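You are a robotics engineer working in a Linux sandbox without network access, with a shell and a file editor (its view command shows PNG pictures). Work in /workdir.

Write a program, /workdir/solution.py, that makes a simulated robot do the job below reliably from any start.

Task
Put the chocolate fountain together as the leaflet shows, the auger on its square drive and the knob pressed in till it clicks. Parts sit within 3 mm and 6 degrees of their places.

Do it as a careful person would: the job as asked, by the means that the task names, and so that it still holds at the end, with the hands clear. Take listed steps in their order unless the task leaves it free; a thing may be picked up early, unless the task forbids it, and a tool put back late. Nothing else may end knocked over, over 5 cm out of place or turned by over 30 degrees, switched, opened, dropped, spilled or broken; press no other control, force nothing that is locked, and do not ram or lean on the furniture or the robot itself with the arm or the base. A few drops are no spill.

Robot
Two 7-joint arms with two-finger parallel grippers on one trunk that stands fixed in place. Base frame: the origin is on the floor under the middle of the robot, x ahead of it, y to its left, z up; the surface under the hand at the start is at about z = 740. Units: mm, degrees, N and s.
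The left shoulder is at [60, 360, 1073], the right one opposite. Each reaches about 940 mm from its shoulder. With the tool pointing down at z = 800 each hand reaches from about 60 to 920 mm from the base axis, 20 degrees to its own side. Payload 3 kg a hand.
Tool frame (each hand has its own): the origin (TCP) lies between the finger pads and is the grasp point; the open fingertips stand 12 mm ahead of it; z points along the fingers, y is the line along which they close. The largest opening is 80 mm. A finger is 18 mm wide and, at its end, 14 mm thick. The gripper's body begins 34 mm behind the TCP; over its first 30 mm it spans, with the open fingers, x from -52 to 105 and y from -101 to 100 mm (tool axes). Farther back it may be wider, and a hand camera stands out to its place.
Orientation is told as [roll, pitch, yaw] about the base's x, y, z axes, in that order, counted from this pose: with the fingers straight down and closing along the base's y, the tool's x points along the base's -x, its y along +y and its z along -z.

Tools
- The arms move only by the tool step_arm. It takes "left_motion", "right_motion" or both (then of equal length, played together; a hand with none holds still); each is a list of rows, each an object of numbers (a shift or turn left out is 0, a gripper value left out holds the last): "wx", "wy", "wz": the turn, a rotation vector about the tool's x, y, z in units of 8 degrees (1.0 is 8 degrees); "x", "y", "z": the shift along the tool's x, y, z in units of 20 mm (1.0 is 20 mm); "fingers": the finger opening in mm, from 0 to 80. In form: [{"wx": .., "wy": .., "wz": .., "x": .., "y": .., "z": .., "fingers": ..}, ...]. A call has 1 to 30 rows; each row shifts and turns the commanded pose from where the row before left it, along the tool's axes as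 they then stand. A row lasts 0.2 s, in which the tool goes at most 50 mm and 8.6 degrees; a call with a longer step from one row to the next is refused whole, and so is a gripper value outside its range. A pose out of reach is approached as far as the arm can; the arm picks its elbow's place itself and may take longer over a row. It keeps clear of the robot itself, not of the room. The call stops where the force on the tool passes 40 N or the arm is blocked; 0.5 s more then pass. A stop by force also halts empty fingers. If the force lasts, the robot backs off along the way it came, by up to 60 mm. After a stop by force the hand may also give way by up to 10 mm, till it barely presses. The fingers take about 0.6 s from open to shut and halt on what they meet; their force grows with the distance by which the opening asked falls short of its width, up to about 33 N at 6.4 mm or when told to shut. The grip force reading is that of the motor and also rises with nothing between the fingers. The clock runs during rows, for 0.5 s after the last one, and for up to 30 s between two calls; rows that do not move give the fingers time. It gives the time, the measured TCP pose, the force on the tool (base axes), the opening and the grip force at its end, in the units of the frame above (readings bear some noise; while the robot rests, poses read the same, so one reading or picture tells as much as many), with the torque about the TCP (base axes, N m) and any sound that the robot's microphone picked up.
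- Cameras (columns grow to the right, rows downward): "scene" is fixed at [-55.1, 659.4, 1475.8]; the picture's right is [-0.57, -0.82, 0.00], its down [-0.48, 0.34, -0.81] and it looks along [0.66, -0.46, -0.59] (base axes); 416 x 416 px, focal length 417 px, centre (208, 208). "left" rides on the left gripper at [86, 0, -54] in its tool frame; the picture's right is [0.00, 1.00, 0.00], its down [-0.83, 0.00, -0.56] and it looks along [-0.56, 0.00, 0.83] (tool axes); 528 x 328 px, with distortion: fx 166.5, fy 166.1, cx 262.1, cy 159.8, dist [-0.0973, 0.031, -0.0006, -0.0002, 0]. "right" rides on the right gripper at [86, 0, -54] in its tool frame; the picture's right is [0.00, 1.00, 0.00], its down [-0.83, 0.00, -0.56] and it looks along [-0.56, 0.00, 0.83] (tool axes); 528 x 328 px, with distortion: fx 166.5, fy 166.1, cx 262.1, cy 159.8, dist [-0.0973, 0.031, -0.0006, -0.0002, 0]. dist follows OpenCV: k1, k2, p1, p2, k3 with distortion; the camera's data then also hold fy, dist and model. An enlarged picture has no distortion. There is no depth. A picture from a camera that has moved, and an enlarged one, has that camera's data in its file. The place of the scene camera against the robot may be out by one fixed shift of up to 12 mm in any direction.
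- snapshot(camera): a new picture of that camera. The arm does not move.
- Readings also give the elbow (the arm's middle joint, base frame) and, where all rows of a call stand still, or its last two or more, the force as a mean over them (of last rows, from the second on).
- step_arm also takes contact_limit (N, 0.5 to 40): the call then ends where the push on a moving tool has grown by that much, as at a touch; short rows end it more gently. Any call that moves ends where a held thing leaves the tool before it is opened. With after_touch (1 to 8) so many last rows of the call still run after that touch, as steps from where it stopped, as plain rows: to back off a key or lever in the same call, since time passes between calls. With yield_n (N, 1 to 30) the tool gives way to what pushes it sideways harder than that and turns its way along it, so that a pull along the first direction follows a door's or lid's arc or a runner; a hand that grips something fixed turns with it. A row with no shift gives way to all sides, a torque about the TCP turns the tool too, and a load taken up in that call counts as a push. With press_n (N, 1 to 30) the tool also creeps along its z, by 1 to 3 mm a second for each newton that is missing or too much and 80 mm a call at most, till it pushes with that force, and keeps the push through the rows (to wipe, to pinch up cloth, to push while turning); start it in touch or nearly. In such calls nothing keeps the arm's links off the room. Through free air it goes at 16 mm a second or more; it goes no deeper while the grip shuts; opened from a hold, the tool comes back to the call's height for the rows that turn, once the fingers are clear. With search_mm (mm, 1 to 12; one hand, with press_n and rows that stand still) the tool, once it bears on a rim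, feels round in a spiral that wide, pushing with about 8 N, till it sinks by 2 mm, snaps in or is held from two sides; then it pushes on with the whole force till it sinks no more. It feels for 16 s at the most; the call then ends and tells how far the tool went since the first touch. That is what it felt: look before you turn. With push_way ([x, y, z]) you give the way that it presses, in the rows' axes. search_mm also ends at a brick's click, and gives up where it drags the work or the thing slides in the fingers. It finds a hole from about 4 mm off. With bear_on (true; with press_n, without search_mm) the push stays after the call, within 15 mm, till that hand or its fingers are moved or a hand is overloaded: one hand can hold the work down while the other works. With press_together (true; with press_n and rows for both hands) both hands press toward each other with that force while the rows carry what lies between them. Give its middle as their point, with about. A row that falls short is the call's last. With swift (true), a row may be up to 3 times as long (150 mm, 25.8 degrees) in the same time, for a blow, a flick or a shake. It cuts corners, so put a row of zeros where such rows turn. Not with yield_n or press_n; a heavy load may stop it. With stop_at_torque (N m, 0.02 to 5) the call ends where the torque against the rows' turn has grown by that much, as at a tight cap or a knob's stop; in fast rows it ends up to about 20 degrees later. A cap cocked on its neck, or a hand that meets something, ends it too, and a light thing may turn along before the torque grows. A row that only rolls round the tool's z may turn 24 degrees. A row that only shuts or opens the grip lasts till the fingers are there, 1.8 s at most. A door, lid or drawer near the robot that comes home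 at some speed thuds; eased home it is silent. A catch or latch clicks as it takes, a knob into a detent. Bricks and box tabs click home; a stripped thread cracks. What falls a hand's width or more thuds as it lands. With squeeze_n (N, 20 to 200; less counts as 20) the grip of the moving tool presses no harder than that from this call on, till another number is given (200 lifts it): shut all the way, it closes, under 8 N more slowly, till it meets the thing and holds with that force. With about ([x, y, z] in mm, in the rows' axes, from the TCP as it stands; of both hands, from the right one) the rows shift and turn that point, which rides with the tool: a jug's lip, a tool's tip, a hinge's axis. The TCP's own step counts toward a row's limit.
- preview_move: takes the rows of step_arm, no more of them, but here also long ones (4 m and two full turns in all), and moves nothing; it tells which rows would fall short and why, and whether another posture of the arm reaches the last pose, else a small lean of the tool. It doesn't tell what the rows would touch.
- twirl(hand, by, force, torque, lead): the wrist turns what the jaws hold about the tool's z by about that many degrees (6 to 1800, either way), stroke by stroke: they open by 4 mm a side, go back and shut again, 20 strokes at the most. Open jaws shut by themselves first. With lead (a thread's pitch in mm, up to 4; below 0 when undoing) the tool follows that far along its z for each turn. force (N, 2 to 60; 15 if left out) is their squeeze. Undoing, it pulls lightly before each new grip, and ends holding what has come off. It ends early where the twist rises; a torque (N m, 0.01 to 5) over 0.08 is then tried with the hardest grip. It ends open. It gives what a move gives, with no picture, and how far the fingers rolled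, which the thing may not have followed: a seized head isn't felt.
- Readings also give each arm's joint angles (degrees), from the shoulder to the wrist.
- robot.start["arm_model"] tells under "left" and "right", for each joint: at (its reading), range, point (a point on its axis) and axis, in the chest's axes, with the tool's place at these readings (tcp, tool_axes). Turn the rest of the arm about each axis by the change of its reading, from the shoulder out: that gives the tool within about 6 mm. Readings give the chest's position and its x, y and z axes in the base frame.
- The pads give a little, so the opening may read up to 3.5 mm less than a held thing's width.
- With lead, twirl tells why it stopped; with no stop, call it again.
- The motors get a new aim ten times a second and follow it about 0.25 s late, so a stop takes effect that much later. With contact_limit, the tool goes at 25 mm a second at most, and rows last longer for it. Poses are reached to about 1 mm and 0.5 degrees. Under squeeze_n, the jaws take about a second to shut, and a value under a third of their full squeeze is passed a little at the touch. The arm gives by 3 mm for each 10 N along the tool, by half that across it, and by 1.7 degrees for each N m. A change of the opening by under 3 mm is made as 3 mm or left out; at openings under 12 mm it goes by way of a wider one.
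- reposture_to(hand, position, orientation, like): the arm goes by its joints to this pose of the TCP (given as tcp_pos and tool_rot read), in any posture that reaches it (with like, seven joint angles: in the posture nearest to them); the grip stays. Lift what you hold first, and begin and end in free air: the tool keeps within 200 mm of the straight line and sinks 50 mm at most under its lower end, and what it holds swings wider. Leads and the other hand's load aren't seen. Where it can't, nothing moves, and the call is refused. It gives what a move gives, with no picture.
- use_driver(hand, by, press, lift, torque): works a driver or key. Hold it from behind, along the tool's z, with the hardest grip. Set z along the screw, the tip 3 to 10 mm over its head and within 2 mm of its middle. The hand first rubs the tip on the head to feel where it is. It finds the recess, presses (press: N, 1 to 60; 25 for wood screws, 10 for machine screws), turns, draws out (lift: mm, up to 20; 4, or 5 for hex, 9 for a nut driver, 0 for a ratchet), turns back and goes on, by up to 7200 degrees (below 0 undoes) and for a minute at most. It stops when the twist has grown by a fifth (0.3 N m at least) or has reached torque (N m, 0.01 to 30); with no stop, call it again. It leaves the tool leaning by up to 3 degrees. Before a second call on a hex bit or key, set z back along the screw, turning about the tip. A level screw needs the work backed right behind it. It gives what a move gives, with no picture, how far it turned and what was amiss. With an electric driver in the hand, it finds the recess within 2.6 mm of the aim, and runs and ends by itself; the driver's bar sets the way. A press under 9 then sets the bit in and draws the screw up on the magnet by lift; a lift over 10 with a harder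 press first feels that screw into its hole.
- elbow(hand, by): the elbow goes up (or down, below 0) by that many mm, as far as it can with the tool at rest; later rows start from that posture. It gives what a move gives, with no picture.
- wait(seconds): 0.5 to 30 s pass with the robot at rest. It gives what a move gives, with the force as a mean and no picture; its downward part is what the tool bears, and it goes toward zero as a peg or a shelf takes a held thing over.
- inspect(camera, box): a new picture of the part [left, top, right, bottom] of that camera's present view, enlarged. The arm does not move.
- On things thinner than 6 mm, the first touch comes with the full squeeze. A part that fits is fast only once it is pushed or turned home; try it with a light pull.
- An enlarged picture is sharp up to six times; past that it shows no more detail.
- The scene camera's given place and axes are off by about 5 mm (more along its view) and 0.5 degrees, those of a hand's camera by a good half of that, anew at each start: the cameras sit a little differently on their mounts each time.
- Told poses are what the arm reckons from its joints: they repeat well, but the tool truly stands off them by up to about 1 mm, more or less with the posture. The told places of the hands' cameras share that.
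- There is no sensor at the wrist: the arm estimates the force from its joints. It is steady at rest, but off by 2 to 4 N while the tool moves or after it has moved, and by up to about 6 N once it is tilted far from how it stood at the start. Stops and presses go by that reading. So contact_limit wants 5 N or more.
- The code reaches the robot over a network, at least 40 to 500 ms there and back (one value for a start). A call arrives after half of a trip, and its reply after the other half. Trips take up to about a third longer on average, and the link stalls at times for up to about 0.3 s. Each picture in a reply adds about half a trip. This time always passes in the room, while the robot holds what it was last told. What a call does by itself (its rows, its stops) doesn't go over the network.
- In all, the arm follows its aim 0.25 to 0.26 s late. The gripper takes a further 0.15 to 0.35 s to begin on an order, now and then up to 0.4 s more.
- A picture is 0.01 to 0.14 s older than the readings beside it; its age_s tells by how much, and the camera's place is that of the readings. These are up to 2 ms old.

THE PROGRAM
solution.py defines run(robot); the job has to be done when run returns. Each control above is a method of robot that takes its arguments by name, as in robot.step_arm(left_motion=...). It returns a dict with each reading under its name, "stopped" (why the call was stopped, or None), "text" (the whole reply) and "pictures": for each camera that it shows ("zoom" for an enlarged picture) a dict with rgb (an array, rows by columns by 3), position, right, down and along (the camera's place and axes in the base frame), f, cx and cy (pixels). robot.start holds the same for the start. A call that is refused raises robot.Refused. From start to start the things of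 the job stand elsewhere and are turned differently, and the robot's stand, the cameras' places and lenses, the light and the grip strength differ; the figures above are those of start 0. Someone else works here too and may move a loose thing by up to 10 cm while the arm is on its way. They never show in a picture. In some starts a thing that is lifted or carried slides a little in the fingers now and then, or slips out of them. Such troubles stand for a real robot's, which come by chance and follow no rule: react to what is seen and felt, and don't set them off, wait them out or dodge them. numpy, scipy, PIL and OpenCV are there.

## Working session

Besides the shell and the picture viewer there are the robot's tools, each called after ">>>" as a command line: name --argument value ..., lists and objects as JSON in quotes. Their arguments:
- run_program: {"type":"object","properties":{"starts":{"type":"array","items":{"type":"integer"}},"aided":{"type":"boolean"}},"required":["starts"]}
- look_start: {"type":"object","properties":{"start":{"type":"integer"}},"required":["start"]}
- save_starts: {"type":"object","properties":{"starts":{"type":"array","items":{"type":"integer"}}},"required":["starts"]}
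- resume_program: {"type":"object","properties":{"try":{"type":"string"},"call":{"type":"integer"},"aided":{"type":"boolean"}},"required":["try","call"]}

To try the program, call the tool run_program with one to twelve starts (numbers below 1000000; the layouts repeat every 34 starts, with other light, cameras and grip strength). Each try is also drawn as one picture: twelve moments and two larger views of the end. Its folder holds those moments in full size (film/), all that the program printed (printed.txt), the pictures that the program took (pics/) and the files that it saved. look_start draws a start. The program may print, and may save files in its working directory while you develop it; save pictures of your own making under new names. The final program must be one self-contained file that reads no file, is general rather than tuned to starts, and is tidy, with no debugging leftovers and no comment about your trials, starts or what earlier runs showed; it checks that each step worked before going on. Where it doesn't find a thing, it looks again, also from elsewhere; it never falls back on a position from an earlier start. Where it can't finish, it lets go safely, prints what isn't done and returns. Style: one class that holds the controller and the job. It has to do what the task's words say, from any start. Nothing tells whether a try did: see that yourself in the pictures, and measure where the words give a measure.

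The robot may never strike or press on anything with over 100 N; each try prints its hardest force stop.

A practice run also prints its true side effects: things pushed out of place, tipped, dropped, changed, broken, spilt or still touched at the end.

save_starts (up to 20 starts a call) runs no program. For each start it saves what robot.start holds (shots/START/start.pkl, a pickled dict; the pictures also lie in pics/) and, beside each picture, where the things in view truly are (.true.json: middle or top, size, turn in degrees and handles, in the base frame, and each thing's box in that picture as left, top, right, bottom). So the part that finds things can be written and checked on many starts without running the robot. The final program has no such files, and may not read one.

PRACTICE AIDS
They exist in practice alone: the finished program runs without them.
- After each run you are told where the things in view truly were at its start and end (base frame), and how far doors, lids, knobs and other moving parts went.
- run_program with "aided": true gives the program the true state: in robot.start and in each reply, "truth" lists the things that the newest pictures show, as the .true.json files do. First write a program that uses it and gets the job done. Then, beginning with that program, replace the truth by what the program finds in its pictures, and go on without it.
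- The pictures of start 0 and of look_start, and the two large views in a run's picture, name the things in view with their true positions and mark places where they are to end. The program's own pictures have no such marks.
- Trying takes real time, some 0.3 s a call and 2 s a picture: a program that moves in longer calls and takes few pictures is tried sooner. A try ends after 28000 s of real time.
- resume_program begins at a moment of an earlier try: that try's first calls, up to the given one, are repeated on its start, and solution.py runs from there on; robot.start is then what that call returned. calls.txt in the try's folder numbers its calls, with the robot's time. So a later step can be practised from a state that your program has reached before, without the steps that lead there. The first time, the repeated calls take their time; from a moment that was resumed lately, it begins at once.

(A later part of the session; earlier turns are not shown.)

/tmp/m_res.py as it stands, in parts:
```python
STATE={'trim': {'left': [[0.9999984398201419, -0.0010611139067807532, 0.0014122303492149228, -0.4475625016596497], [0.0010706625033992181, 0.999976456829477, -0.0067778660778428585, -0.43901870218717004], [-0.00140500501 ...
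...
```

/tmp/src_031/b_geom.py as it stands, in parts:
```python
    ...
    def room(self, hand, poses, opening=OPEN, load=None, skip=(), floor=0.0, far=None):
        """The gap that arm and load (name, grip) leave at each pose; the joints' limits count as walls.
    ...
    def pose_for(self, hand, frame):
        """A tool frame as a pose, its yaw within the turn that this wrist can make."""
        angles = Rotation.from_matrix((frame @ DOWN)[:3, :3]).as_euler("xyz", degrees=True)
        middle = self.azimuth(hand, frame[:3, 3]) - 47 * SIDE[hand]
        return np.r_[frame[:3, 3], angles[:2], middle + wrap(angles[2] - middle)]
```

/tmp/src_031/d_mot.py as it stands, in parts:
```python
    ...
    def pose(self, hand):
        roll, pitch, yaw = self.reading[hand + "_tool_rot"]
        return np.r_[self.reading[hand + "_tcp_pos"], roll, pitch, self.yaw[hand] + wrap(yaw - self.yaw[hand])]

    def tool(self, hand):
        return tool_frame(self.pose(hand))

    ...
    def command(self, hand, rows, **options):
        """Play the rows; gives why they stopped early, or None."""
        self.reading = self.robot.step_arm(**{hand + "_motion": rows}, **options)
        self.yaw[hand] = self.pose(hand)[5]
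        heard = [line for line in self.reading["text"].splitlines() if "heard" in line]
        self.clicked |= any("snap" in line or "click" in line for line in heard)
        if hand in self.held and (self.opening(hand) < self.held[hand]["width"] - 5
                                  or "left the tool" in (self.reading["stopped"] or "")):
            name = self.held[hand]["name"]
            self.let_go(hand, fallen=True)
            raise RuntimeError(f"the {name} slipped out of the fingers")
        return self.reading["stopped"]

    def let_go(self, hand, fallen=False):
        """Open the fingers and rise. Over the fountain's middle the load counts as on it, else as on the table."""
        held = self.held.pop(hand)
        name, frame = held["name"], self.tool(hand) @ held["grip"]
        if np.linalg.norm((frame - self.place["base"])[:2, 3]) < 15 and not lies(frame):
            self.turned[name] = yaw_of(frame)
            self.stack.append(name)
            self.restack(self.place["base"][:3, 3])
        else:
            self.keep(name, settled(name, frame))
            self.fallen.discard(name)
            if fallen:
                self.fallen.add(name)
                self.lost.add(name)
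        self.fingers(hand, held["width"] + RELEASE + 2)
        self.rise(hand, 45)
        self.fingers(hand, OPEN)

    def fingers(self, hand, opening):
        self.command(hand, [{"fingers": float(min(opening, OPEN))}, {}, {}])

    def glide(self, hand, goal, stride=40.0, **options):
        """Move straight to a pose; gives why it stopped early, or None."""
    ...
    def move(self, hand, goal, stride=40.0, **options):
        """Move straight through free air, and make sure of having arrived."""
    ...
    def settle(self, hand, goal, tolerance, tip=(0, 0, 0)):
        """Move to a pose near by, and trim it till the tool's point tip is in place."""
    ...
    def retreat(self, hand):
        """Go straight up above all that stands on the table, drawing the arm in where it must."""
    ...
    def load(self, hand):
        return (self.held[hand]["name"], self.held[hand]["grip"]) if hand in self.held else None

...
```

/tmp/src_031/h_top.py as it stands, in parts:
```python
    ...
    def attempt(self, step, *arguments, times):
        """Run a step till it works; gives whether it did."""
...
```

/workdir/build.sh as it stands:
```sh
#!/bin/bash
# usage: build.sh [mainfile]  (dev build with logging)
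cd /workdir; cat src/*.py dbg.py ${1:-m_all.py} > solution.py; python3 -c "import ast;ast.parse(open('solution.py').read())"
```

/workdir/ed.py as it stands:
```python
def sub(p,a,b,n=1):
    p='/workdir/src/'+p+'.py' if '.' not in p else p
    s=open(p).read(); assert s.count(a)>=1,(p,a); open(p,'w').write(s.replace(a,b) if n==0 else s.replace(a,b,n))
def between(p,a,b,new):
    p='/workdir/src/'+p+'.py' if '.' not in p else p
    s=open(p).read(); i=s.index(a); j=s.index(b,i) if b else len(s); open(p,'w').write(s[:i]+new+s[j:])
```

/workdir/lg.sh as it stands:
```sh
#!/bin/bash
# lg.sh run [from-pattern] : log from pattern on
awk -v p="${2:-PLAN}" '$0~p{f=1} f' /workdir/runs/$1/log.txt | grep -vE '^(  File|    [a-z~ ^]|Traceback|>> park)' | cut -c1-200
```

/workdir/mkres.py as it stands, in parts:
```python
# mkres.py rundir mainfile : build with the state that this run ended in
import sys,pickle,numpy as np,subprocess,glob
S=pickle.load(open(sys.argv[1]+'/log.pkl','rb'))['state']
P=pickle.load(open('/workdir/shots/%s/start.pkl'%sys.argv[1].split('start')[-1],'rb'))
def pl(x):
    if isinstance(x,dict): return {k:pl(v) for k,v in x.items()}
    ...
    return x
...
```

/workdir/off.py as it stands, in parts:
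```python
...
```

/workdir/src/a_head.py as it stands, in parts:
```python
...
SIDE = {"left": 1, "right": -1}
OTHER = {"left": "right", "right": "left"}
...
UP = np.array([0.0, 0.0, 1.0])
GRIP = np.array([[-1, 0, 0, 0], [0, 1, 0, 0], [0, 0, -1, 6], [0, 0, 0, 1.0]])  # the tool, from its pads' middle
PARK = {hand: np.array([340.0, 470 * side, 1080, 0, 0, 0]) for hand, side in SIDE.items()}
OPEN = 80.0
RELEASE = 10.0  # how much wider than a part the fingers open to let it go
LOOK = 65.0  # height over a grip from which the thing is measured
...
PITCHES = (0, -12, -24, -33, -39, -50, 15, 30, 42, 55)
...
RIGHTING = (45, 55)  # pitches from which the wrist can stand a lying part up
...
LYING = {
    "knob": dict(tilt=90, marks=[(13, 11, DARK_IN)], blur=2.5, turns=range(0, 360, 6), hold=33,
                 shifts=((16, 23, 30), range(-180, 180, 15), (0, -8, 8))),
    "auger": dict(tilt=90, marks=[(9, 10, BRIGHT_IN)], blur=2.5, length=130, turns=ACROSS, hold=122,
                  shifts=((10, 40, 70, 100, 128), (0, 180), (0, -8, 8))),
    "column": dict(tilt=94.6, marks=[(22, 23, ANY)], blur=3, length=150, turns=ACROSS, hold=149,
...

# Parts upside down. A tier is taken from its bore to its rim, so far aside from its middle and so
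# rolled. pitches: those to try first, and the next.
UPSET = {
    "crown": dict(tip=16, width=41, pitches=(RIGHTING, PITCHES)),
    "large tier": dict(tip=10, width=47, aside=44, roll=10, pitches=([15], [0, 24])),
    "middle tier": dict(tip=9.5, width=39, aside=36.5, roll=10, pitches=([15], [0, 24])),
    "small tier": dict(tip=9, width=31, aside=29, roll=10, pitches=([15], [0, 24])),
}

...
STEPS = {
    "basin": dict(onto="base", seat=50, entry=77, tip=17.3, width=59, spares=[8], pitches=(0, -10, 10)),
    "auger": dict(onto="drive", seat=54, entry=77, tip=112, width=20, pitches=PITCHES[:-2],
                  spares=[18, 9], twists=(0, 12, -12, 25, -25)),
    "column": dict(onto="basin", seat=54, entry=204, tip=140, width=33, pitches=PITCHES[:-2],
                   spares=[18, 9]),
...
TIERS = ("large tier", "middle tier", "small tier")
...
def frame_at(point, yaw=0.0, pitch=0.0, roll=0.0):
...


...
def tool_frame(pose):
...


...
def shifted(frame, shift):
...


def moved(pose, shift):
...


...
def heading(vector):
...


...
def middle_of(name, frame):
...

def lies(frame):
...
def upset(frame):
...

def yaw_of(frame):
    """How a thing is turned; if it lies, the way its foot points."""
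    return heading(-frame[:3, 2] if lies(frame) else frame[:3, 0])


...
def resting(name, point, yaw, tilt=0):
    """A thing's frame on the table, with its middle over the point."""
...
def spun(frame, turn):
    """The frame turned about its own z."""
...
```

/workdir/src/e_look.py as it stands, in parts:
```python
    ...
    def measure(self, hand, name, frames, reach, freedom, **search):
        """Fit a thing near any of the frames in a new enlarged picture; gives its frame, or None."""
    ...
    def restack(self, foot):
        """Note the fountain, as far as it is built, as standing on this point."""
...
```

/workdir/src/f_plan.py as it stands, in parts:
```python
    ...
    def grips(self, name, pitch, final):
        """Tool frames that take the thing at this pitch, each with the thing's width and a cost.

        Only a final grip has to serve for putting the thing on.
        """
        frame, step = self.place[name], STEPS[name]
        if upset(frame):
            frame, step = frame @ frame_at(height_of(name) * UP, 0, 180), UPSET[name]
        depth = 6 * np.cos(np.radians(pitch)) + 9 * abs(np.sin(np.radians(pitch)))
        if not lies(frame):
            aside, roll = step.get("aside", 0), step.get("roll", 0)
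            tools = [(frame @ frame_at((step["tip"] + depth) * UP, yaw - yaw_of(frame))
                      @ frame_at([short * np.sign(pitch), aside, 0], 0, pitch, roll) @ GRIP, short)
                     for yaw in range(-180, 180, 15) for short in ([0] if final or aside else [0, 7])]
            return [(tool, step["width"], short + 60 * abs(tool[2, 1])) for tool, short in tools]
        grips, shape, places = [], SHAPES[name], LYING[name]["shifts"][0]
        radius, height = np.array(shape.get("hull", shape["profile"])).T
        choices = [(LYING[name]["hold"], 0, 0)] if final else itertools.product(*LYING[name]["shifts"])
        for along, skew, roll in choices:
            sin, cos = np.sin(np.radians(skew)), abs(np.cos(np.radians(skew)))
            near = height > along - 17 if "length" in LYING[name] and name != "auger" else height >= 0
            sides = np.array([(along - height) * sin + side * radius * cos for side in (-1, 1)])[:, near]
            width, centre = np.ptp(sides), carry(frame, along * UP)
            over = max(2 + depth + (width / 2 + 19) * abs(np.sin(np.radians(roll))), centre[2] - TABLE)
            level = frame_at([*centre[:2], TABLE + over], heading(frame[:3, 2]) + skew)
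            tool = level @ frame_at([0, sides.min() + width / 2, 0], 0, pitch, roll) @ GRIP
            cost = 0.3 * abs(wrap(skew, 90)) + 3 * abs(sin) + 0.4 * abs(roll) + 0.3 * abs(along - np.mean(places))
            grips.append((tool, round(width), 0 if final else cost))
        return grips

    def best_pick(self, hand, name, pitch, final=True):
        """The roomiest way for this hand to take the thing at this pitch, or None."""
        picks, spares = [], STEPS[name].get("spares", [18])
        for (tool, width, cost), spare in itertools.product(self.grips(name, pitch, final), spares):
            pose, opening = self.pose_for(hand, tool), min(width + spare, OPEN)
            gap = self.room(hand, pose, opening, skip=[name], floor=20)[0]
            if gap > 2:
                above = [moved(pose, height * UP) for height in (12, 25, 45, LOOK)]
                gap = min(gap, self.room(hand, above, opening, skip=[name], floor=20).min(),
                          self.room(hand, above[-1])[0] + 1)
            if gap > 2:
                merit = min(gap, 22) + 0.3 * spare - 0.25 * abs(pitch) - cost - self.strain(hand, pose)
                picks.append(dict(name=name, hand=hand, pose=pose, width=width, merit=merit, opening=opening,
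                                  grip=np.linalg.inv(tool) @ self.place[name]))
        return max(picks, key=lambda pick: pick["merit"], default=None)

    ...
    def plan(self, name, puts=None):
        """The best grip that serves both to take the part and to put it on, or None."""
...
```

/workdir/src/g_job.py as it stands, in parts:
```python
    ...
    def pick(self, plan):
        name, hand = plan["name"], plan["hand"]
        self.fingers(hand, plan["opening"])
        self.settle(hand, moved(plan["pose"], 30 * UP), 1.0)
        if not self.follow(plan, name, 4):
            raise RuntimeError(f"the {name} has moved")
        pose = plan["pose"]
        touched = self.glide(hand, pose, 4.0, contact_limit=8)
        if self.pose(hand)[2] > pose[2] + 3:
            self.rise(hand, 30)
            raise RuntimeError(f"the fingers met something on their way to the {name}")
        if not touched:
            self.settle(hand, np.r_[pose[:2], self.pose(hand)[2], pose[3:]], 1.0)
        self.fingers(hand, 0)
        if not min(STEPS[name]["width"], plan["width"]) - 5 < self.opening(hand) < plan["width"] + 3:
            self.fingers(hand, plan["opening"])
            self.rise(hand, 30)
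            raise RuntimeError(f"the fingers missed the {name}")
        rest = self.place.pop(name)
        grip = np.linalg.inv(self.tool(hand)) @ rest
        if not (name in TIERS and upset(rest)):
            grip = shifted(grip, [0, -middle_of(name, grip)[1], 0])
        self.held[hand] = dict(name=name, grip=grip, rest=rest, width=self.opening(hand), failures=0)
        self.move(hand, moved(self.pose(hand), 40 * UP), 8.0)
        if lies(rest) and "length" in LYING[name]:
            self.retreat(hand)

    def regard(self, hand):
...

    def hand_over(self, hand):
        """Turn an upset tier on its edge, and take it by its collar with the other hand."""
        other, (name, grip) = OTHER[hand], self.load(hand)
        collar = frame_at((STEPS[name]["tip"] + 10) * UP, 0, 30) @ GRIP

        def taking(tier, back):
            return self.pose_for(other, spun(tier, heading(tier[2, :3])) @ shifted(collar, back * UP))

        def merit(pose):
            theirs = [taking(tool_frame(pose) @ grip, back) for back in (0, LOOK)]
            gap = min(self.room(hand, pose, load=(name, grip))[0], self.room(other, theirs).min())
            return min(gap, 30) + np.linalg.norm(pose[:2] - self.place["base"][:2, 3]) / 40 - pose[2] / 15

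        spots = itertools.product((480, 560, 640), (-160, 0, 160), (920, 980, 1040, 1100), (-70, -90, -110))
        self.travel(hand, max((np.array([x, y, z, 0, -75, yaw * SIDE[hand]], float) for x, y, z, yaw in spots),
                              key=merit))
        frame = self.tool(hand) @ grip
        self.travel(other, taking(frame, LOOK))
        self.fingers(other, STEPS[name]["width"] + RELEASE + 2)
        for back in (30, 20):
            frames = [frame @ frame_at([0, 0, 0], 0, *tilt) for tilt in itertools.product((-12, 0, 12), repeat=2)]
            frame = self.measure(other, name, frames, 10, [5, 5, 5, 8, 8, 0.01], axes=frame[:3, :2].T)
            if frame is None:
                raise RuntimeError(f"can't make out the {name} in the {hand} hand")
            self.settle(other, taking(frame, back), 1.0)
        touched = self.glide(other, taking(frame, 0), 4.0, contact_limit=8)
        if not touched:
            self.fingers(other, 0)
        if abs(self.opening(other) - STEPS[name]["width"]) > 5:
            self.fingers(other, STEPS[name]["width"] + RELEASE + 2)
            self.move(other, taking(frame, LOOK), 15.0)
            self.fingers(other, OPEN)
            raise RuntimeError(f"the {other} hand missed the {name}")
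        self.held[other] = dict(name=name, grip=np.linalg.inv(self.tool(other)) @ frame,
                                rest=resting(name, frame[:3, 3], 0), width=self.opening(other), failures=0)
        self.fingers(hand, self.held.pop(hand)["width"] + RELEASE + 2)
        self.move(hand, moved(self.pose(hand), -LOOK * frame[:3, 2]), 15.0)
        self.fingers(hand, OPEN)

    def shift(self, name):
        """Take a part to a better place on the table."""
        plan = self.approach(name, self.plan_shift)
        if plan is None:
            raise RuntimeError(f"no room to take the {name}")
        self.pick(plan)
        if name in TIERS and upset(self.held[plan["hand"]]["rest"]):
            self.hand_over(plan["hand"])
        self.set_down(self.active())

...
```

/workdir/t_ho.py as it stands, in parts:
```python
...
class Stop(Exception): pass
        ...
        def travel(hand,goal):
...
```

```bash
cd /workdir && cat ed.py && cat t_ho.py && python3 - <<'EOF'
from ed import *
sub('src/a_head.py','''# Parts upside down. A tier is taken from its bore to its rim, so far aside from its middle and so
# rolled. pitches: those to try first, and the next.
UPSET = {
    "crown": dict(tip=16, width=41, pitches=(RIGHTING, PITCHES)),
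    "large tier": dict(tip=10, width=47, aside=44, roll=10, pitches=([15], [0, 24])),
    "middle tier": dict(tip=9.5, width=39, aside=36.5, roll=10, pitches=([15], [0, 24])),
    "small tier": dict(tip=9, width=31, aside=29, roll=10, pitches=([15], [0, 24])),
}''','''# Parts upside down. A tier is taken from inside, by spreading the fingers in its bore to that width.
# pitches: those to try first, and the next.
UPSET = {
    "crown": dict(tip=16, width=41, pitches=(RIGHTING, PITCHES)),
    "large tier": dict(tip=3, width=18, pitches=[[0]]),
    "middle tier": dict(tip=3, width=11.5, pitches=[[0]]),
    "small tier": dict(tip=3, width=5, pitches=[[0]]),
}''')
sub('src/a_head.py','''def yaw_of(frame):''','''def from_inside(name, frame):
    return name in TIERS and upset(frame)


def yaw_of(frame):''')
sub('src/f_plan.py','''            aside, roll = step.get("aside", 0), step.get("roll", 0)
            tools = [(frame @ frame_at((step["tip"] + depth) * UP, yaw - yaw_of(frame))
                      @ frame_at([short * np.sign(pitch), aside, 0], 0, pitch, roll) @ GRIP, short)
                     for yaw in range(-180, 180, 15) for short in ([0] if final or aside else [0, 7])]
''','''            tools = [(frame @ frame_at((step["tip"] + depth) * UP, yaw - yaw_of(frame))
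                      @ frame_at([short * np.sign(pitch), 0, 0], 0, pitch) @ GRIP, short)
                     for yaw in range(-180, 180, 15) for short in ([0] if final else [0, 7])]
''')
sub('src/f_plan.py','''            pose, opening = self.pose_for(hand, tool), min(width + spare, OPEN)
''','''            pose = self.pose_for(hand, tool)
            opening = 0 if from_inside(name, self.place[name]) else min(width + spare, OPEN)
''')
sub('src/g_job.py','''        self.fingers(hand, 0)
        if not min(STEPS''','''        inside = from_inside(name, self.place[name])
        self.fingers(hand, plan["width"] + 15 if inside else 0)
        if not min(STEPS''')
sub('src/g_job.py','''        grip = np.linalg.inv(self.tool(hand)) @ rest
        if not (name in TIERS and upset(rest)):
            grip = shifted(grip, [0, -middle_of(name, grip)[1], 0])
        self.held[hand] = dict(name=name, grip=grip, rest=rest, width=self.opening(hand), failures=0)
        self.move(hand, moved(self.pose(hand), 40 * UP), 8.0)
        if lies(rest) and "length" in LYING[name]:
            self.retreat(hand)
''','''        self.hold(hand, name, rest, rest)
        self.move(hand, moved(self.pose(hand), 40 * UP), 8.0)
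        if lies(rest) and "length" in LYING[name]:
            self.retreat(hand)

    def hold(self, hand, name, frame, rest):
        """Note that the fingers have centred the part between them, and how it is to rest if set down."""
        grip, width = np.linalg.inv(self.tool(hand)) @ frame, self.opening(hand)
        self.held[hand] = dict(name=name, grip=shifted(grip, [0, -middle_of(name, grip)[1], 0]), rest=rest, failures=0,
                               width=width, loose=0 if from_inside(name, rest) else width + RELEASE + 2)
''')
sub('src/d_mot.py','''(self.opening(hand) < self.held[hand]["width"] - 5
''','''(abs(self.opening(hand) - self.held[hand]["width"]) > 5
''')
sub('src/d_mot.py','''self.fingers(hand, held["width"] + RELEASE + 2)''','''self.fingers(hand, held["loose"])''')
s=open('src/g_job.py').read()
a=s.index('    def hand_over'); b=s.index('    def shift(')
s=s[:a]+'''    def hand_over(self, hand):
        """Turn an upset tier on its edge, and take it by its collar with the other hand."""
        other, (name, grip) = OTHER[hand], self.load(hand)
        collar, width = frame_at((STEPS[name]["tip"] + 11) * UP, 0, 40) @ GRIP, STEPS[name]["width"]

        def taking(tier, back):
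            return self.pose_for(other, spun(tier, heading(tier[2, :3])) @ shifted(collar, back * UP))

        def merit(pose):
            theirs = [taking(tool_frame(pose) @ grip, back) for back in (0, LOOK)]
            gap = min(self.room(hand, pose, load=(name, grip))[0], self.room(other, theirs).min())
            return min(gap, 30) + np.linalg.norm(pose[:2] - self.place["base"][:2, 3]) / 40 - pose[2] / 15

        spots = itertools.product((480, 560, 640), (-160, 0, 160), (920, 980, 1040, 1100), (-70, -90, -110))
        self.travel(hand, max((np.array([x, y, z, 0, -75, yaw * SIDE[hand]], float) for x, y, z, yaw in spots),
                              key=merit))
        frame = self.tool(hand) @ grip
        self.travel(other, taking(frame, LOOK))
        self.settle(other, taking(frame, 30), 1.0)
        frame = self.measure(other, name, [frame], 8, [3, 3, 3, 3, 3, 0.01], axes=frame[:3, :2].T)
        if frame is None:
            raise RuntimeError(f"can't make out the {name} in the {hand} hand")
        self.fingers(other, width + 18)
        self.settle(other, taking(frame, 20), 1.0)
        if not self.glide(other, taking(frame, 0), 4.0, contact_limit=8):
            self.fingers(other, 0)
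        if abs(self.opening(other) - width) > 5:
            self.fingers(other, width + 18)
            self.move(other, taking(frame, LOOK), 15.0)
            raise RuntimeError(f"the {other} hand missed the {name}")
        self.hold(other, name, frame, resting(name, frame[:3, 3], 0))
        self.fingers(hand, self.held.pop(hand)["loose"])
        self.move(hand, moved(self.pose(hand), -LOOK * frame[:3, 2]), 8.0)
        self.fingers(hand, OPEN)

'''+s[b:]
s=s.replace('''if name in TIERS and upset(self.held[plan["hand"]]["rest"]):''','''if from_inside(name, self.held[plan["hand"]]["rest"]):''')
open('src/g_job.py','w').write(s)
EOF
diff /tmp/src_031/f_plan.py src/f_plan.py; awk 'length>120' src/*.py
cat > /tmp/m_r.py <<'EOF'

def _main(c):
    c.trim={h:np.array(v) for h,v in STATE['trim'].items()}; c.place={n:np.array(v) for n,v in STATE['place'].items()}
    c.calibrated=set(SIDE); c.turned=STATE['turned']; c.stack=list(STATE['stack']); c.restack(c.place['base'][:3,3])
    n='small tier'; c.lost={n}; c.fallen={n}; c.place[n]=resting(n,[623,-270],0)
    print(c.attempt(c.fit,n,times=2))
EOF
python3 mkres.py runs/029_start115 /tmp/m_r.py
```

```text
def sub(p,a,b,n=1):
    p='/workdir/src/'+p+'.py' if '.' not in p else p
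    s=open(p).read(); assert s.count(a)>=1,(p,a); open(p,'w').write(s.replace(a,b) if n==0 else s.replace(a,b,n))
def between(p,a,b,new):
    p='/workdir/src/'+p+'.py' if '.' not in p else p
    s=open(p).read(); i=s.index(a); j=s.index(b,i) if b else len(s); open(p,'w').write(s[:i]+new+s[j:])
from t_plan import *
class Stop(Exception): pass
for i in range(0,24,2):
  c=setup(i)
  for n in ('basin','auger','column'): c.stack.append(n)
  c.restack(c.place['base'][:3,3]); out=[]
  for n in TIERS:
    if n not in c.place: continue
    c.place[n]=resting(n,c.place[n][:3,3],0,180); c.fallen={n}
    p=c.plan_shift(n)
    if p is None: out.append(n[:3]+' NONE')
    else:
        h=p['hand']; rest=c.place.pop(n); c.held={h:dict(name=n,grip=p['grip'],rest=rest,width=30,failures=0)}; got=[]
        def travel(hand,goal):
            got.append((hand,goal,c.room(hand,goal)[0])); c.reading=dict(c.reading); c.reading[hand+'_tcp_pos']=goal[:3]; c.reading[hand+'_tool_rot']=goal[3:]; c.yaw[hand]=goal[5]
            if len(got)==2: raise Stop
        c.travel=travel
        try: c.hand_over(h)
        except Stop: pass
        out.append(f"{n[:3]} {h[0]} p{p['pose'][4]:.0f} m{p['merit']:.0f} {got[0][1].round().astype(int)} g{got[0][2]:.0f} {got[1][1][3:].round().astype(int)} g{got[1][2]:.0f}"); c.held={}
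    c.stack.append(n); c.restack(c.place['base'][:3,3])
  print(i,' | '.join(o for o in out))
10c10
<             frame, step = frame @ frame_at(height_of(name) * UP, 0, 180), UPSET_CROWN
---
>             frame, step = frame @ frame_at(height_of(name) * UP, 0, 180), UPSET[name]
36c36,37
<             pose, opening = self.pose_for(hand, tool), min(width + spare, OPEN)
---
>             pose = self.pose_for(hand, tool)
>             opening = 0 if from_inside(name, self.place[name]) else min(width + spare, OPEN)
88c89
<         """The best grip by which to shift the part on the table, and to tip it if it is upset; or None."""
---
>         """The best grip by which to shift the part on the table, and to turn it over if it is upset; or None."""
90c91
<         for pitches in (RIGHTING, PITCHES) if upset(self.place[name]) else (PITCHES,):
---
>         for pitches in UPSET[name]["pitches"] if upset(self.place[name]) else [PITCHES]:
96c97
<         """A pose that sets the load down where it can then be taken for the fountain; if upset, on its side."""
---
>         """A pose that sets the load down where it can then be taken for the fountain; an upset crown on its side."""
103c104
<         if upset(rest) and lean(tilted) < 110:
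---
>         if name == "crown" and upset(rest) and lean(tilted) < 110:
```

>>> resume_program --try "029_start115" --call 213 --aided true

```text
start 115: the program ran to its end; ended at 380 s after 22 calls; force stops 0; side effects: cf small is still touched; picture: runs/036_start115/film.png
truly, at the start (base frame, mm): fountain base middle [581.0, -47.0, 778.0], turned 180.0 degrees; fountain basin middle [643.0, 255.0, 757.0], turned -156.0 degrees; auger middle [772.0, 51.0, 837.0], turned -56.0 degrees; fountain column middle [858.0, -73.0, 824.0], turned -58.0 degrees; large fountain tier middle [693.0, -231.0, 756.0], turned 70.0 degrees; middle fountain tier middle [894.0, -441.0, 756.0], turned -44.0 degrees; small fountain tier middle [601.0, -444.0, 756.0], turned 153.0 degrees; fountain crown middle [793.0, 437.0, 753.0], turned 110.0 degrees; crown knob middle [671.0, 81.0, 751.0], turned -53.0 degrees; auger stand middle [772.0, 51.0, 761.0], turned -56.0 degrees; knob stand middle [815.0, 295.0, 750.0], turned -90.0 degrees; leaflet middle [996.0, 220.0, 873.0], turned -91.0 degrees
truly, at the end (base frame, mm): fountain base middle [581.0, -47.0, 778.0], turned 180.0 degrees; fountain basin middle [581.0, -47.0, 807.0], turned 174.0 degrees; fountain column middle [582.0, -47.0, 878.0], turned 0.0 degrees; large fountain tier middle [581.0, -46.0, 850.0], turned 93.0 degrees; middle fountain tier middle [581.0, -46.0, 888.0], turned 61.0 degrees; small fountain tier middle [477.0, 156.0, 1059.0], turned 129.0 degrees; fountain crown middle [793.0, 437.0, 753.0], turned 110.0 degrees; crown knob middle [671.0, 81.0, 751.0], turned -53.0 degrees; auger stand middle [772.0, 50.0, 761.0], turned -56.0 degrees
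Trouble: the right arm fell short
Trouble: the small tier can't be put on as it is held
False
clock 379 calls 22 cpu 7 stack 6 click False
```

```bash
cd /workdir && ./lg.sh 036_start115 | head -40; python3 t_ho.py | cut -c1-260; cat fk.py | head -60
```

```text
PLAN small tier right [ 594.2 -302.   755.    -0.     0.    -0. ] merit 17 gap 19 5
>> pick
   #8 t348 r n3 [ 594.2 -302.4  821. ] [ 0.   0.3 -0.1] F [-0.7  1.7 -0.3] w 0.0 J [ -7  24  12 129 -10  28  13] dE [  2 -27  -1]  
   #9 t349 r n4 [ 593.9 -302.2  784.5] [ 0.2  0.  -0.1] F [-1.   1.5  1.1] w 0.0 J [ -5  29  10 128 -12  24  15] dE [  3 -30  -1]  
  #10 seek small tier r q0.78 [ 594.2 -302.1  773. ] lean 179.9 yaw -167.8 d [-0.  -0.1  1. ] truth d[-0.8 -0.1  1. ] yaw 22.0 tilt 180 0.1s
   #11 t352 r n9 [ 594.5 -302.7  755.1] [-0.2 -0.2  0.2] F [0.3 1.2 0.6] w 0.0 J [ -4  33   8 127 -13  20  16] dE [  2 -29  -2] {'contact_limit': 8} 
   #12 t358 r n3 [ 594.5 -302.7  755.2] [-0.2 -0.2  0.2] F [0.5 1.1 0.6] w 4.6 J [ -4  33   8 127 -13  20  16] dE [  3 -29  -2]  
   #13 t360 r n6 [ 593.9 -302.1  794.7] [-0.2 -0.2  0.3] F [-1.1  0.8 -1.3] w 4.6 J [ -5  27  10 129 -12  25  14] dE [  3 -28  -1]  
   #14 t365 r n11 [ 593.9 -301.9 1035.4] [-0.2 -0.2  0.2] F [ 0.7  1.4 -1.2] w 5.2 J [ -8   0  14 124   0  56   6] dE [1 0 1]  
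   #15 t370 r n18 [ 480.5  160.  1153.5] [ 0.   0.1 70.2] F [ 1.2  1.2 -0.2] w 5.5 J [ 22  25  38  78 -15  82 -11] dE [ 40 -29  -6]  
   #16 t374 r n12 [ 480.9  159.5 1096. ] [ -0.5 -75.   70.4] F [-3.   2.1 -0.4] w 5.6 J [-21  59  88 130  19 -33 -75] dE [ 205 -115 -144]  
   #17 t375 r n0 [ 480.4  159.8 1095.8] [ -0.6 -75.1  70.5] ELBOW J [-16  40  68 130 -16 -32 -28] dE [159 -80 -79] 
   #18 t376 r n0 [ 480.6  159.6 1095.7] [ -0.6 -75.1  70.5] ELBOW J [-16  40  68 130 -16 -32 -28] dE [159 -80 -79] 
   #19 t378 r n7 [ 480.   158.8 1074.5] [  0.6 -74.8  69.8] F [-3.3  2.2  0. ] w 5.6 J [-20  55  80 131   4 -32 -59] dE [ 194 -113 -129]   right hand out of reach, approached as far as the arm can: ro
   #20 t378 r n7 [ 478.6  157.3 1067.1] [  0.5 -74.8  69.9] F [-2.5  1.5 -0.6] w 5.6 J [-20  56  80 132   5 -33 -61] dE [ 197 -115 -136]   right hand out of reach, approached as far as the arm can: ro
   #21 t379 r n6 [ 477.2  156.1 1058. ] [  2.  -74.5  69. ] F [-2.7  1.8  0.3] w 5.8 J [-20  57  80 132   4 -33 -61] dE [ 197 -118 -140]   right hand out of reach, approached as far as the arm can: ro
!! fit the right arm fell short
>> fit small tier
>> put right
  #22 seek small tier r q0.61 [ 471.9  141.6 1064.4] lean 106.2 yaw -109.4 d [-0.1  0.9  2.1] truth d[-0.   0.1  0.9] yaw 129.0 tilt 106 0.3s
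!! put the small tier can't be put on as it is held
0 lar l p0 m23 [ 480 -160  920    0  -75  -70] g62 [  0 -65 110] g50 | mid r p0 m27 [ 480 -160  920    0  -75   90] g57 [  0 -65 -90] g39 | sma r p0 m8 [ 480 -160  920    0  -75   90] g62 [  0 -65 -90] g39
2 lar r p0 m21 [ 640 -160  920    0  -75   70] g62 [   0  -65 -110] g35 | mid r p0 m-3 [ 640 -160  920    0  -75   70] g62 [   0  -65 -110] g35 | sma r p0 m23 [640 160 920   0 -75 110] g35 [  0 -65 -70] g64
4 lar r p0 m24 [ 640 -160  980    0  -75   70] g81 [   0  -65 -110] g34 | mid NONE | sma r p0 m25 [ 640 -160  980    0  -75   70] g81 [   0  -65 -110] g34
6 lar l p0 m24 [480 160 920   0 -75 -70] g62 [  0 -65 110] g58 | mid NONE | sma r p0 m19 [480 160 920   0 -75  70] g62 [   0  -65 -110] g64
8 lar l p0 m21 [ 640 -160  980    0  -75  -90] g40 [  0 -65  90] g45 | mid r p0 m25 [640 160 980   0 -75  90] g40 [  0 -65 -90] g42 | sma r p0 m0 [640 160 980   0 -75  90] g40 [  0 -65 -90] g42
10 lar r p0 m16 [480 160 920   0 -75  70] g62 [   0  -65 -110] g64 | mid NONE | sma r p0 m25 [480 160 920   0 -75  70] g62 [   0  -65 -110] g64
12 lar r p0 m25 [ 640 -160  920    0  -75   70] g59 [   0  -65 -110] g42 | mid NONE | sma l p0 m21 [ 640 -160  920    0  -75  -70] g60 [  0 -65 110] g64
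14 lar l p0 m27 [ 480  160  920    0  -75 -110] g62 [  0 -65  70] g56 | mid NONE | sma r p0 m10 [480 160 920   0 -75  70] g58 [   0  -65 -110] g64
16 lar l p0 m23 [ 480 -160  920    0  -75  -70] g62 [  0 -65 110] g64 | mid NONE | sma l p0 m27 [ 480 -160  920    0  -75  -70] g62 [  0 -65 110] g64
18 lar l p0 m27 [ 480 -160  920    0  -75  -70] g62 [  0 -65 110] g58 | mid r p0 m25 [ 480 -160  920    0  -75  110] g62 [  0 -65 -70] g56 | sma r p0 m21 [ 480 -160  920    0  -75  110] g62 [  0 -65 -70] g51
20 lar r p0 m22 [480 160 920   0 -75  70] g61 [   0  -65 -110] g64 | mid NONE | sma r p0 m22 [480 160 920   0 -75  70] g61 [   0  -65 -110] g64
22 lar l p0 m27 [480 160 920   0 -75 -90] g62 [  0 -65  90] g43 | mid NONE | sma r p0 m12 [480 160 920   0 -75  70] g62 [   0  -65 -110] g64
from off import *
def fk(start,hand,q):
    M=start['arm_model'][hand]; T=np.eye(4); P=[];A=[]
    for at,p,a,x in zip(M['at'],np.array(M['point']),np.array(M['axis']),q):
        P.append(carry(T,p)+start['chest position']); A.append(T[:3,:3]@a)
        R=np.eye(4); R[:3,:3]=Rotation.from_rotvec(unit(a)*np.radians(x-at)).as_matrix(); T=T@frame_at(p)@R@frame_at(-p)
    return np.array(P),np.array(A),carry(T,M['tcp'])+start['chest position']
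def draw(im,v,pts,rad,col,s):
    for p,r in zip(pts,rad):
        z=local(v['frame'],p)[2]
        if z>60:
            u=(Fountain.project(v,p)+.5)*s; cv2.circle(im,(int(u[0]),int(u[1])),int(r*v['f']/z*s),col,1)
if __name__=='__main__':
    S=pickle.load(open('shots/21/start.pkl','rb')); c=ctl(21); ims=[]
    for r,pic in pickle.load(open('runs/026_start89/s.pkl','rb')):
        v=dict(pic,frame=c.camera_frame(pic)); s=3
        im=cv2.resize(pic['rgb'][:,:,::-1],None,fx=s,fy=s,interpolation=cv2.INTER_CUBIC)
        for h in SIDE:
            P,A,t=fk(S,h,r[h+'_joint angles']); print(h,P[3:].round().tolist(),A[5].round(2),t.round(),r[h+'_tcp_pos'])
            draw(im,v,np.linspace(P[5],P[3],6),[68]*6,(0,255,0),s)
            draw(im,v,[P[5]+A[5]*k for k in (50,100,130)],[4]*3,(0,0,255),s)
            draw(im,v,[P[5],P[6]],[4]*2,(255,0,0),s)
        ims.append(im)
    cv2.imwrite('/tmp/m.png',np.hstack([ims[0][:800,350:1150],ims[2][:800,:800]]))
```

```bash
cd /workdir && python3 - <<'EOF'
from ed import *
between('g_job','        def merit(pose):\n            theirs','        frame = self.tool(hand) @ grip\n','''        self.travel(hand, np.array([*MEETING, 0, -75, -90 * SIDE[hand]]))
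''')
sub('a_head','OPEN = 80.0\n','MEETING = (560.0, 0.0, 1130.0)  # where one hand passes a part to the other\nOPEN = 80.0\n')
EOF
python3 -c "
import pickle;S=pickle.load(open('shots/115/start.pkl','rb'));print(S['arm_model']['right']['range'])"
python3 mkres.py runs/029_start115 /tmp/m_r.py
```

```text
[[-164.0, 164.0], [-99.0, 99.0], [-164.0, 164.0], [6.0, 174.0], [-164.0, 164.0], [-33.0, 179.0], [-209.0, 119.0]]
```

>>> resume_program --try "029_start115" --call 213 --aided true

```text
start 115: the program ran to its end; ended at 462 s after 61 calls; force stops 0; side effects: none; picture: runs/037_start115/film.png
truly, at the start (base frame, mm): fountain base middle [581.0, -47.0, 778.0], turned 180.0 degrees; fountain basin middle [643.0, 255.0, 757.0], turned -156.0 degrees; auger middle [772.0, 51.0, 837.0], turned -56.0 degrees; fountain column middle [858.0, -73.0, 824.0], turned -58.0 degrees; large fountain tier middle [693.0, -231.0, 756.0], turned 70.0 degrees; middle fountain tier middle [894.0, -441.0, 756.0], turned -44.0 degrees; small fountain tier middle [601.0, -444.0, 756.0], turned 153.0 degrees; fountain crown middle [793.0, 437.0, 753.0], turned 110.0 degrees; crown knob middle [671.0, 81.0, 751.0], turned -53.0 degrees; auger stand middle [772.0, 51.0, 761.0], turned -56.0 degrees; knob stand middle [815.0, 295.0, 750.0], turned -90.0 degrees; leaflet middle [996.0, 220.0, 873.0], turned -91.0 degrees
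truly, at the end (base frame, mm): fountain base middle [581.0, -47.0, 778.0], turned 180.0 degrees; fountain basin middle [581.0, -47.0, 807.0], turned 174.0 degrees; fountain column middle [582.0, -47.0, 878.0], turned 0.0 degrees; large fountain tier middle [581.0, -46.0, 850.0], turned 93.0 degrees; middle fountain tier middle [581.0, -46.0, 888.0], turned 61.0 degrees; small fountain tier middle [582.0, -47.0, 924.0], turned -66.0 degrees; fountain crown middle [793.0, 437.0, 753.0], turned 110.0 degrees; crown knob middle [671.0, 81.0, 751.0], turned -53.0 degrees; auger stand middle [772.0, 50.0, 761.0], turned -56.0 degrees
True
clock 462 calls 61 cpu 12 stack 7 click False
```

```bash
cd /workdir && ./lg.sh 037_start115 | sed -n 8,45p | cut -c1-190; ls runs/022_start22; tail -5 runs/022_start22/calls.txt; grep -nE 'slipped|!!' runs/022_start22/log.txt | head -5; grep -B3 -A8 -m1 'slipped' runs/022_start22/log.txt | cut -c1-150
```

```text
   #13 t360 r n6 [ 594.5 -301.7  794.7] [-0.1 -0.3  0.2] F [-0.9  0.8 -0.4] w 4.9 J [ -5  27  10 129 -12  24  14] dE [  2 -28  -1]  
   #14 t363 r n13 [ 595.  -300.7 1129.8] [-0.3  0.   0.2] F [-1.2  1.4 -2.6] w 5.2 J [ -8  -4  14 114   1  70   6] dE [0 5 1]  
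   #15 t369 r n25 [ 561.5   -1.  1131.1] [  0.7 -75.2  89.2] F [-3.8  1.4 -0.3] w 5.5 J [  24    3   -2  122   90   64 -122] dE [0 0 0]  
   #16 t374 l n24 [ 561.5   81.6 1113.6] [  0.  -65.1 -90.2] F [ 4.2  2.3 -1.9] w 79.4 J [ 107  -35  -82  130   44   38 -103] dE [ 54 159 -51]  
   #17 t376 l n0 [ 561.1   80.4 1113.9] [  0.1 -65.1 -90.2] ELBOW J [  99  -11  -81  127   68   56 -116] dE [15 54 -6] 
   #18 t377 l n4 [ 561.7   48.9 1122. ] [  0.  -65.1 -90.1] F [ 3.   2.7 -2.2] w 79.4 J [ 107   -8  -85  124   72   55 -115] dE [12 36 -2]  
   #19 t378 l n2 [ 561.6   48.2 1121.2] [  0.  -65.1 -90. ] F [ 2.8  1.5 -2. ] w 79.4 J [ 107   -8  -86  125   72   55 -115] dE [12 36 -2]  
  #20 seek small tier l q0.78 [ 561.   -15.2 1137.3] lean 105.7 yaw -90.4 d [-0.5  2.3  1.8] truth d[ 0.1  1.2 -0. ] yaw 147.0 tilt 105 0.2s
   #21 t380 l n3 [ 561.5   48.  1121.3] [  0.  -65.1 -90.1] F [ 2.9  1.4 -2. ] w 59.5 J [ 107   -8  -86  125   72   55 -115] dE [12 36 -2]  
   #22 t381 l n2 [ 561.5   40.7 1125.8] [  0.5 -65.6 -90.5] F [ 4.   2.5 -2.4] w 59.5 J [ 109  -10  -86  124   71   53 -114] dE [16 45 -3]  
   #23 t383 l n7 [ 561.1   20.5 1131.4] [ -0.6 -65.8 -90. ] F [ 3.5  2.7 -2.8] w 59.5 J [ 117  -10  -92  122   71   52 -113] dE [18 44 -4] {'contact_limit': 8} 
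   #24 t385 l n3 [ 561.2   20.4 1131.3] [ -0.6 -65.8 -89.9] F [ 3.7  3.  -2.9] w 39.6 J [ 117  -10  -92  122   71   52 -113] dE [18 44 -4]  
   #25 t387 r n3 [ 561.4   -0.2 1131. ] [  0.8 -75.2  89.2] F [-2.3  0.6 -2.1] w 0.0 J [  24    3   -2  122   90   64 -122] dE [0 0 0]  
   #26 t389 r n10 [ 559.9  -62.4 1148.7] [  0.8 -75.2  89.2] F [-4.   0.6  0.2] w 0.0 J [  20   -2   -6  126   85   70 -121] dE [0 0 0]  
   #27 t391 r n3 [ 560.   -62.3 1148.6] [  0.8 -75.2  89.2] F [-4.   0.5  0.2] w 80.0 J [  20   -2   -6  126   85   70 -121] dE [0 0 0]  
>> set_down left
   #28 t397 r n25 [ 338.6 -469.7 1079.9] [ 0.  -0.1 -0.1] F [ 0.1  1.1 -0.9] w 80.0 J [-39 -49  16 158  12  70 -33] dE [34 70 -7]  
   #29 t404 l n20 [ 563.4  198.6 1130.1] [  0.   -0.2 -29.9] F [0.8 0.9 0.1] w 39.6 J [ 51  -7 -32 116  -4  69  -9] dE [ 6 17  0]  
   #30 t408 l n12 [562.8 198.2 825.6] [ -0.2  39.9 -30.3] F [ 0.8 -1.  -2.4] w 39.6 J [ 43  44 -26  96   9  84 -18] dE [-25 -65 -11]  
   #31 t409 l n0 [562.9 197.9 825.9] [ -0.2  39.9 -30.3] ELBOW J [ 38  42 -21  96   6  83 -16] dE [-20 -52  -7] 
   #32 t410 l n3 [563. 198. 802.] [ -0.2  39.9 -30.3] F [ 1.8 -1.6 -0.6] w 39.6 J [ 38  45 -20  96   7  81 -16] dE [-21 -53  -6]  
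   #33 t413 l n13 [562.8 198.1 777.4] [ -0.3  39.9 -30.4] F [ 1.  -0.9 -1.4] w 39.6 J [ 37  48 -20  95   7  79 -16] dE [-21 -53  -7] {'contact_limit': 6} STOP stopped in row 11  the force on
   #34 t414 l n3 [562.8 198.1 777.4] [ -0.3  39.9 -30.3] F [ 1.3 -1.1 -1.7] w 51.6 J [ 37  48 -20  95   7  79 -16] dE [-21 -53  -7]  
   #35 t416 l n4 [563.1 197.3 822.4] [  0.1  40.1 -30.1] F [ 1.  -2.1 -2.2] w 51.6 J [ 38  43 -20  96   5  83 -15] dE [-19 -50  -6]  
   #36 t417 l n3 [563.1 197.4 822.2] [  0.1  40.2 -30.1] F [ 1.  -2.  -2.2] w 79.6 J [ 38  43 -20  96   5  83 -15] dE [-20 -50  -6]  
   #37 t423 l n12 [ 338.9  470.8 1078.8] [0.  0.  0.1] F [-0.3  1.  -1.6] w 79.6 J [ 13 -54 -30 157 -25  75   2] dE [-37 154 -33]  
   #38 t425 l n0 [ 338.9  470.  1078.6] [0.  0.  0.1] ELBOW J [ -4 -49 -15 158 -12  70 -10] dE [-23  72  -7] 
   #39 t429 r n16 [485.  118.7 883.4] [-0.1  0.  45.1] F [ 0.1 -0.9 -0.6] w 80.0 J [  6  41  48 105 -38  52  26] dE [ 90 -82 -33]  
   #40 t430 r n0 [485.2 118.5 883.4] [ 0.   0.  45.1] ELBOW J [ 22  33  29 106 -21  46  16] dE [ 50 -45  -9] 
   #41 t431 r n0 [485.3 118.4 883.3] [ 0.   0.  45.1] ELBOW J [ 31  31  19 106 -14  45  12] dE [ 32 -29  -4] 
   #42 t433 r n4 [559.5 199.5 837.3] [ 0.   0.1 45.1] F [-0.3  0.5 -1.1] w 80.0 J [ 37  54  16  72 -16  56  11] dE [ 26 -24  -4]  
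  #43 seek small tier r q0.87 [558.5 200.2 740.4] lean 0.0 yaw 149.8 d [-0.9  0.2  0.4] truth d[-0.5  0.2  0.4] yaw -51.0 tilt 0 0.1s
PLAN small tier right [558.5 200.2 773.    0.    0.   45. ] merit 50 gap 41 41
>> pick
   #44 t435 r n3 [559.6 199.4 837.6] [ 0.   0.  45.1] F [-0.2  1.2 -1.1] w 59.0 J [ 37  54  16  72 -16  56  11] dE [ 26 -25  -5]  
   #45 t436 r n4 [558.  200.3 803.4] [-0.1  0.  45.1] F [ 1.9  1.3 -0.5] w 59.0 J [ 38  57  15  72 -16  53  11] dE [ 26 -24  -4]  
  #46 seek small tier r q0.87 [558.6 200.2 740.5] lean 0.0 yaw 149.8 d [0.1 0.1 0.5] truth d[-0.4  0.2  0.5] yaw -51.0 tilt 0 0.1s
   #47 t439 r n9 [559.1 199.8 772.8] [ 0.   0.  45.1] F [0.  0.3 0.9] w 59.0 J [ 38  61  15  70 -17  51  11] dE [ 26 -24  -4] {'contact_limit': 8} 
calls.txt
film
film.png
log.pkl
log.txt
pics
printed.txt
replies.txt
solution.py
541 832.7 s step_arm
542 833.1 s snapshot
543 833.7 s inspect
544 834.6 s inspect
545 838.1 s step_arm
103:!! put the basin slipped out of the fingers
196:!! put the large tier slipped out of the fingers
210:!! check the large tier isn't seen to sit home
251:!! survey can't find the large tier
292:!! survey can't find the large tier
   #70 t115 l n3 [637.6 -37.8 869.3] [  0.1   9.8 -29.6] F [-0.8 -0.2 -0.7] w 68.9  
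   #71 t116 l n4 [637.7 -38.3 913.7] [  0.1   9.7 -29.6] F [-1.1  0.  -0.7] w 68.9  
   #72 t118 l n3 [637.7 -38.1 913.8] [  0.1   9.7 -29.6] F [-1.1  0.  -0.5] w 79.9  
!! put the basin slipped out of the fingers
>> fit basin
>> check left basin
  #73 seek basin l q0.92 [635.1 -38.  790.1] lean 0.2 yaw -29.8 d [-0.7 -0.4  0.2] truth d[ 0.2 -1.1  0.1] yaw -35.0 tilt 0 0.2s
>> fit auger
>> park right
   #74 t122 l n7 [795.1  76.7 952.6] [  0.1 -11.7 -15.1] F [ 0.  -1.2  0.4] w 79.9  
  #75 seek auger stand l q0.87 [794.6  71.  739.2] lean 0.0 yaw 167.9 d [-0.8 -5.3 -0.8] truth d[  0.6  -1.  -10.8] yaw -102.0 tilt 0 0.3s
>> park right
```

```bash
cd /workdir && sed -n 192,212p runs/022_start22/log.txt | cut -c1-130; python3 -c "
import pickle;S=pickle.load(open('runs/022_start22/log.pkl','rb'));print(S['state']['stack'],S['state']['lost'],S['state']['held'],S['truth']['large tier'],S['state']['turned'],list(S['state']['place']))"
```

```text
   #135 t244 l n4 [ 634.6  -39.7 1018. ] [  0.1  -0.1 -60.1] F [-1.3 -2.1  1.4] w 65.6  STOP emulated: the heldthe tool
   #136 t246 l n3 [ 634.8  -39.2 1017.9] [  0.1   0.  -60. ] F [-0.9 -1.9  1.2] w 62.6  
   #137 t248 l n5 [ 634.1  -38.8 1063.4] [  0.1   0.  -60. ] F [-1.4 -2.1  0.8] w 62.6  
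   #138 t250 l n3 [ 634.2  -38.9 1063.2] [  0.1   0.  -60. ] F [-1.3 -2.1  0.7] w 79.7  
!! put the large tier slipped out of the fingers
>> fit large tier
>> check left large tier
  #139 seek large tier l q0.32 [636.2 -38.  830. ] lean 0.4 yaw -0.3 d [ 1.8  1.1 -4.5] truth d[ 19.2 143.9  90. ] yaw 84.0 tilt 1
   #140 t253 l n7 [632.4 -12.1 967.7] [  0.2 -15.3 -84.8] F [-1.  -1.4  0.6] w 79.7  
  #141 seek basin l q0.94 [635.7 -36.8 790.1] lean 0.0 yaw -29.8 d [ 1.2  2.3 -0.4] truth d[ 0.7 -0.8  0.1] yaw -34.0 tilt 0 0.3s
  #142 seek large tier l q0.16 [635.1 -39.9 832.7] lean 1.7 yaw -0.3 d [-0.6 -3.1 -1.4] truth d[ 18.5 142.1  92.7] yaw 84.0 tilt 1
   #143 t258 l n16 [608.2 -46.7 967.7] [  0.5 -15.2  15.3] F [ 0.  -1.1 -0.2] w 79.7  
  #144 seek basin l q0.91 [635.4 -37.1 789.9] lean 0.0 yaw -29.8 d [-0.3 -0.3 -0.1] truth d[ 0.4 -1.1 -0.1] yaw -34.0 tilt 0 0.2s
  #145 seek large tier l q0.23 [635.5 -41.  834.1] lean 0.8 yaw -0.3 d [ 0.2 -4.   0.1] truth d[ 18.8 141.   94.1] yaw 84.0 tilt 1
   #146 t264 l n16 [ 607.3  -52.  1090.5] [ -0.5   6.6 -65.2] F [-1.5 -1.7  0. ] w 79.7  
   #147 t268 l n16 [605.5 -58.9 926.5] [  -0.4   30.2 -145. ] F [-0.4 -1.9  0.3] w 79.7  
  #148 seek basin l q0.92 [634.9 -37.2 789.7] lean 0.0 yaw -29.8 d [-0.4 -0.2 -0.2] truth d[-0.1 -1.2 -0.3] yaw -34.0 tilt 0 0.2s
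  #149 seek large tier l q0.31 [639.8 -40.9 833.4] lean 0.4 yaw -0.3 d [ 4.8 -3.7 -0.4] truth d[ 22.7 141.1  93.4] yaw 84.0 tilt 1
!! check the large tier isn't seen to sit home
>> fit large tier
   #150 t272 l n5 [ 606.3  -58.4 1019.9] [  -0.4   30.2 -144.9] F [-1.4 -2.7 -0.5] w 79.7  
['base', 'basin', 'auger', 'column'] {'tub', 'large tier'} {} {'name': 'large fountain tier', 'centre': [617.0, -182.0, 756.0], 'size': [136.0, 136.0, 32.0], 'yaw': 84.0, 'tilt': 180, 'foot_top_z': [740.0, 772.0], 'n': 545} {'base': np.float64(2.1680517057003064), 'basin': np.float64(-29.79905367869622), 'auger': np.float64(-87.96209095211093), 'column': np.float64(14.699821052067534), 'large tier': np.float64(-0.3132941410555544)} ['base', 'auger stand', 'crown', 'middle tier', 'leaflet', 'knob stand', 'knob', 'small tier', 'basin', 'auger', 'column', 'large tier']
```

```bash
cd /workdir && cat > /tmp/m_r.py <<'EOF'

def _main(c):
    c.trim={h:np.array(v) for h,v in STATE['trim'].items()}; c.place={n:np.array(v) for n,v in STATE['place'].items()}
    c.calibrated=set(SIDE); c.turned=STATE['turned']; c.stack=list(STATE['stack']); c.restack(c.place['base'][:3,3])
    n='large tier'; c.lost={n}; c.fallen={n}
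    print(c.attempt(c.fit,n,times=3))
EOF
python3 mkres.py runs/022_start22 /tmp/m_r.py
```

```text
(no output)
```

>>> resume_program --try "022_start22" --call 149 --aided true

```text
start 22: the program ran to its end; ended at 417 s after 62 calls; force stops 0; side effects: none; picture: runs/038_start22/film.png
truly, at the start (base frame, mm): fountain base middle [636.0, -37.0, 778.0], turned 1.0 degrees; fountain basin middle [571.0, 294.0, 757.0], turned -8.0 degrees; auger middle [794.0, 72.0, 837.0], turned -102.0 degrees; fountain column middle [742.0, -176.0, 824.0], turned -44.0 degrees; large fountain tier middle [470.0, -241.0, 756.0], turned -158.0 degrees; middle fountain tier middle [924.0, -283.0, 756.0], turned -40.0 degrees; small fountain tier middle [564.0, -473.0, 756.0], turned 151.0 degrees; fountain crown middle [668.0, 127.0, 753.0], turned -101.0 degrees; crown knob middle [817.0, 367.0, 751.0], turned -168.0 degrees; auger stand middle [794.0, 72.0, 761.0], turned -102.0 degrees; knob stand middle [765.0, 295.0, 750.0], turned -90.0 degrees; leaflet middle [954.0, 220.0, 873.0], turned -90.0 degrees
truly, at the end (base frame, mm): fountain base middle [636.0, -37.0, 778.0], turned 1.0 degrees; fountain basin middle [635.0, -36.0, 807.0], turned -34.0 degrees; auger middle [636.0, -37.0, 869.0], turned -91.0 degrees; fountain column middle [635.0, -37.0, 878.0], turned -29.0 degrees; large fountain tier middle [635.0, -36.0, 850.0], turned -96.0 degrees; middle fountain tier middle [924.0, -283.0, 756.0], turned -40.0 degrees; small fountain tier middle [564.0, -473.0, 756.0], turned 151.0 degrees; fountain crown middle [668.0, 127.0, 753.0], turned -101.0 degrees; crown knob middle [817.0, 367.0, 751.0], turned -168.0 degrees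; auger stand middle [794.0, 72.0, 761.0], turned -102.0 degrees; knob stand middle [765.0, 295.0, 750.0], turned -90.0 degrees; leaflet middle [954.0, 220.0, 873.0], turned -90.0 degrees
True
clock 416 calls 62 cpu 14 stack 5 click False
```

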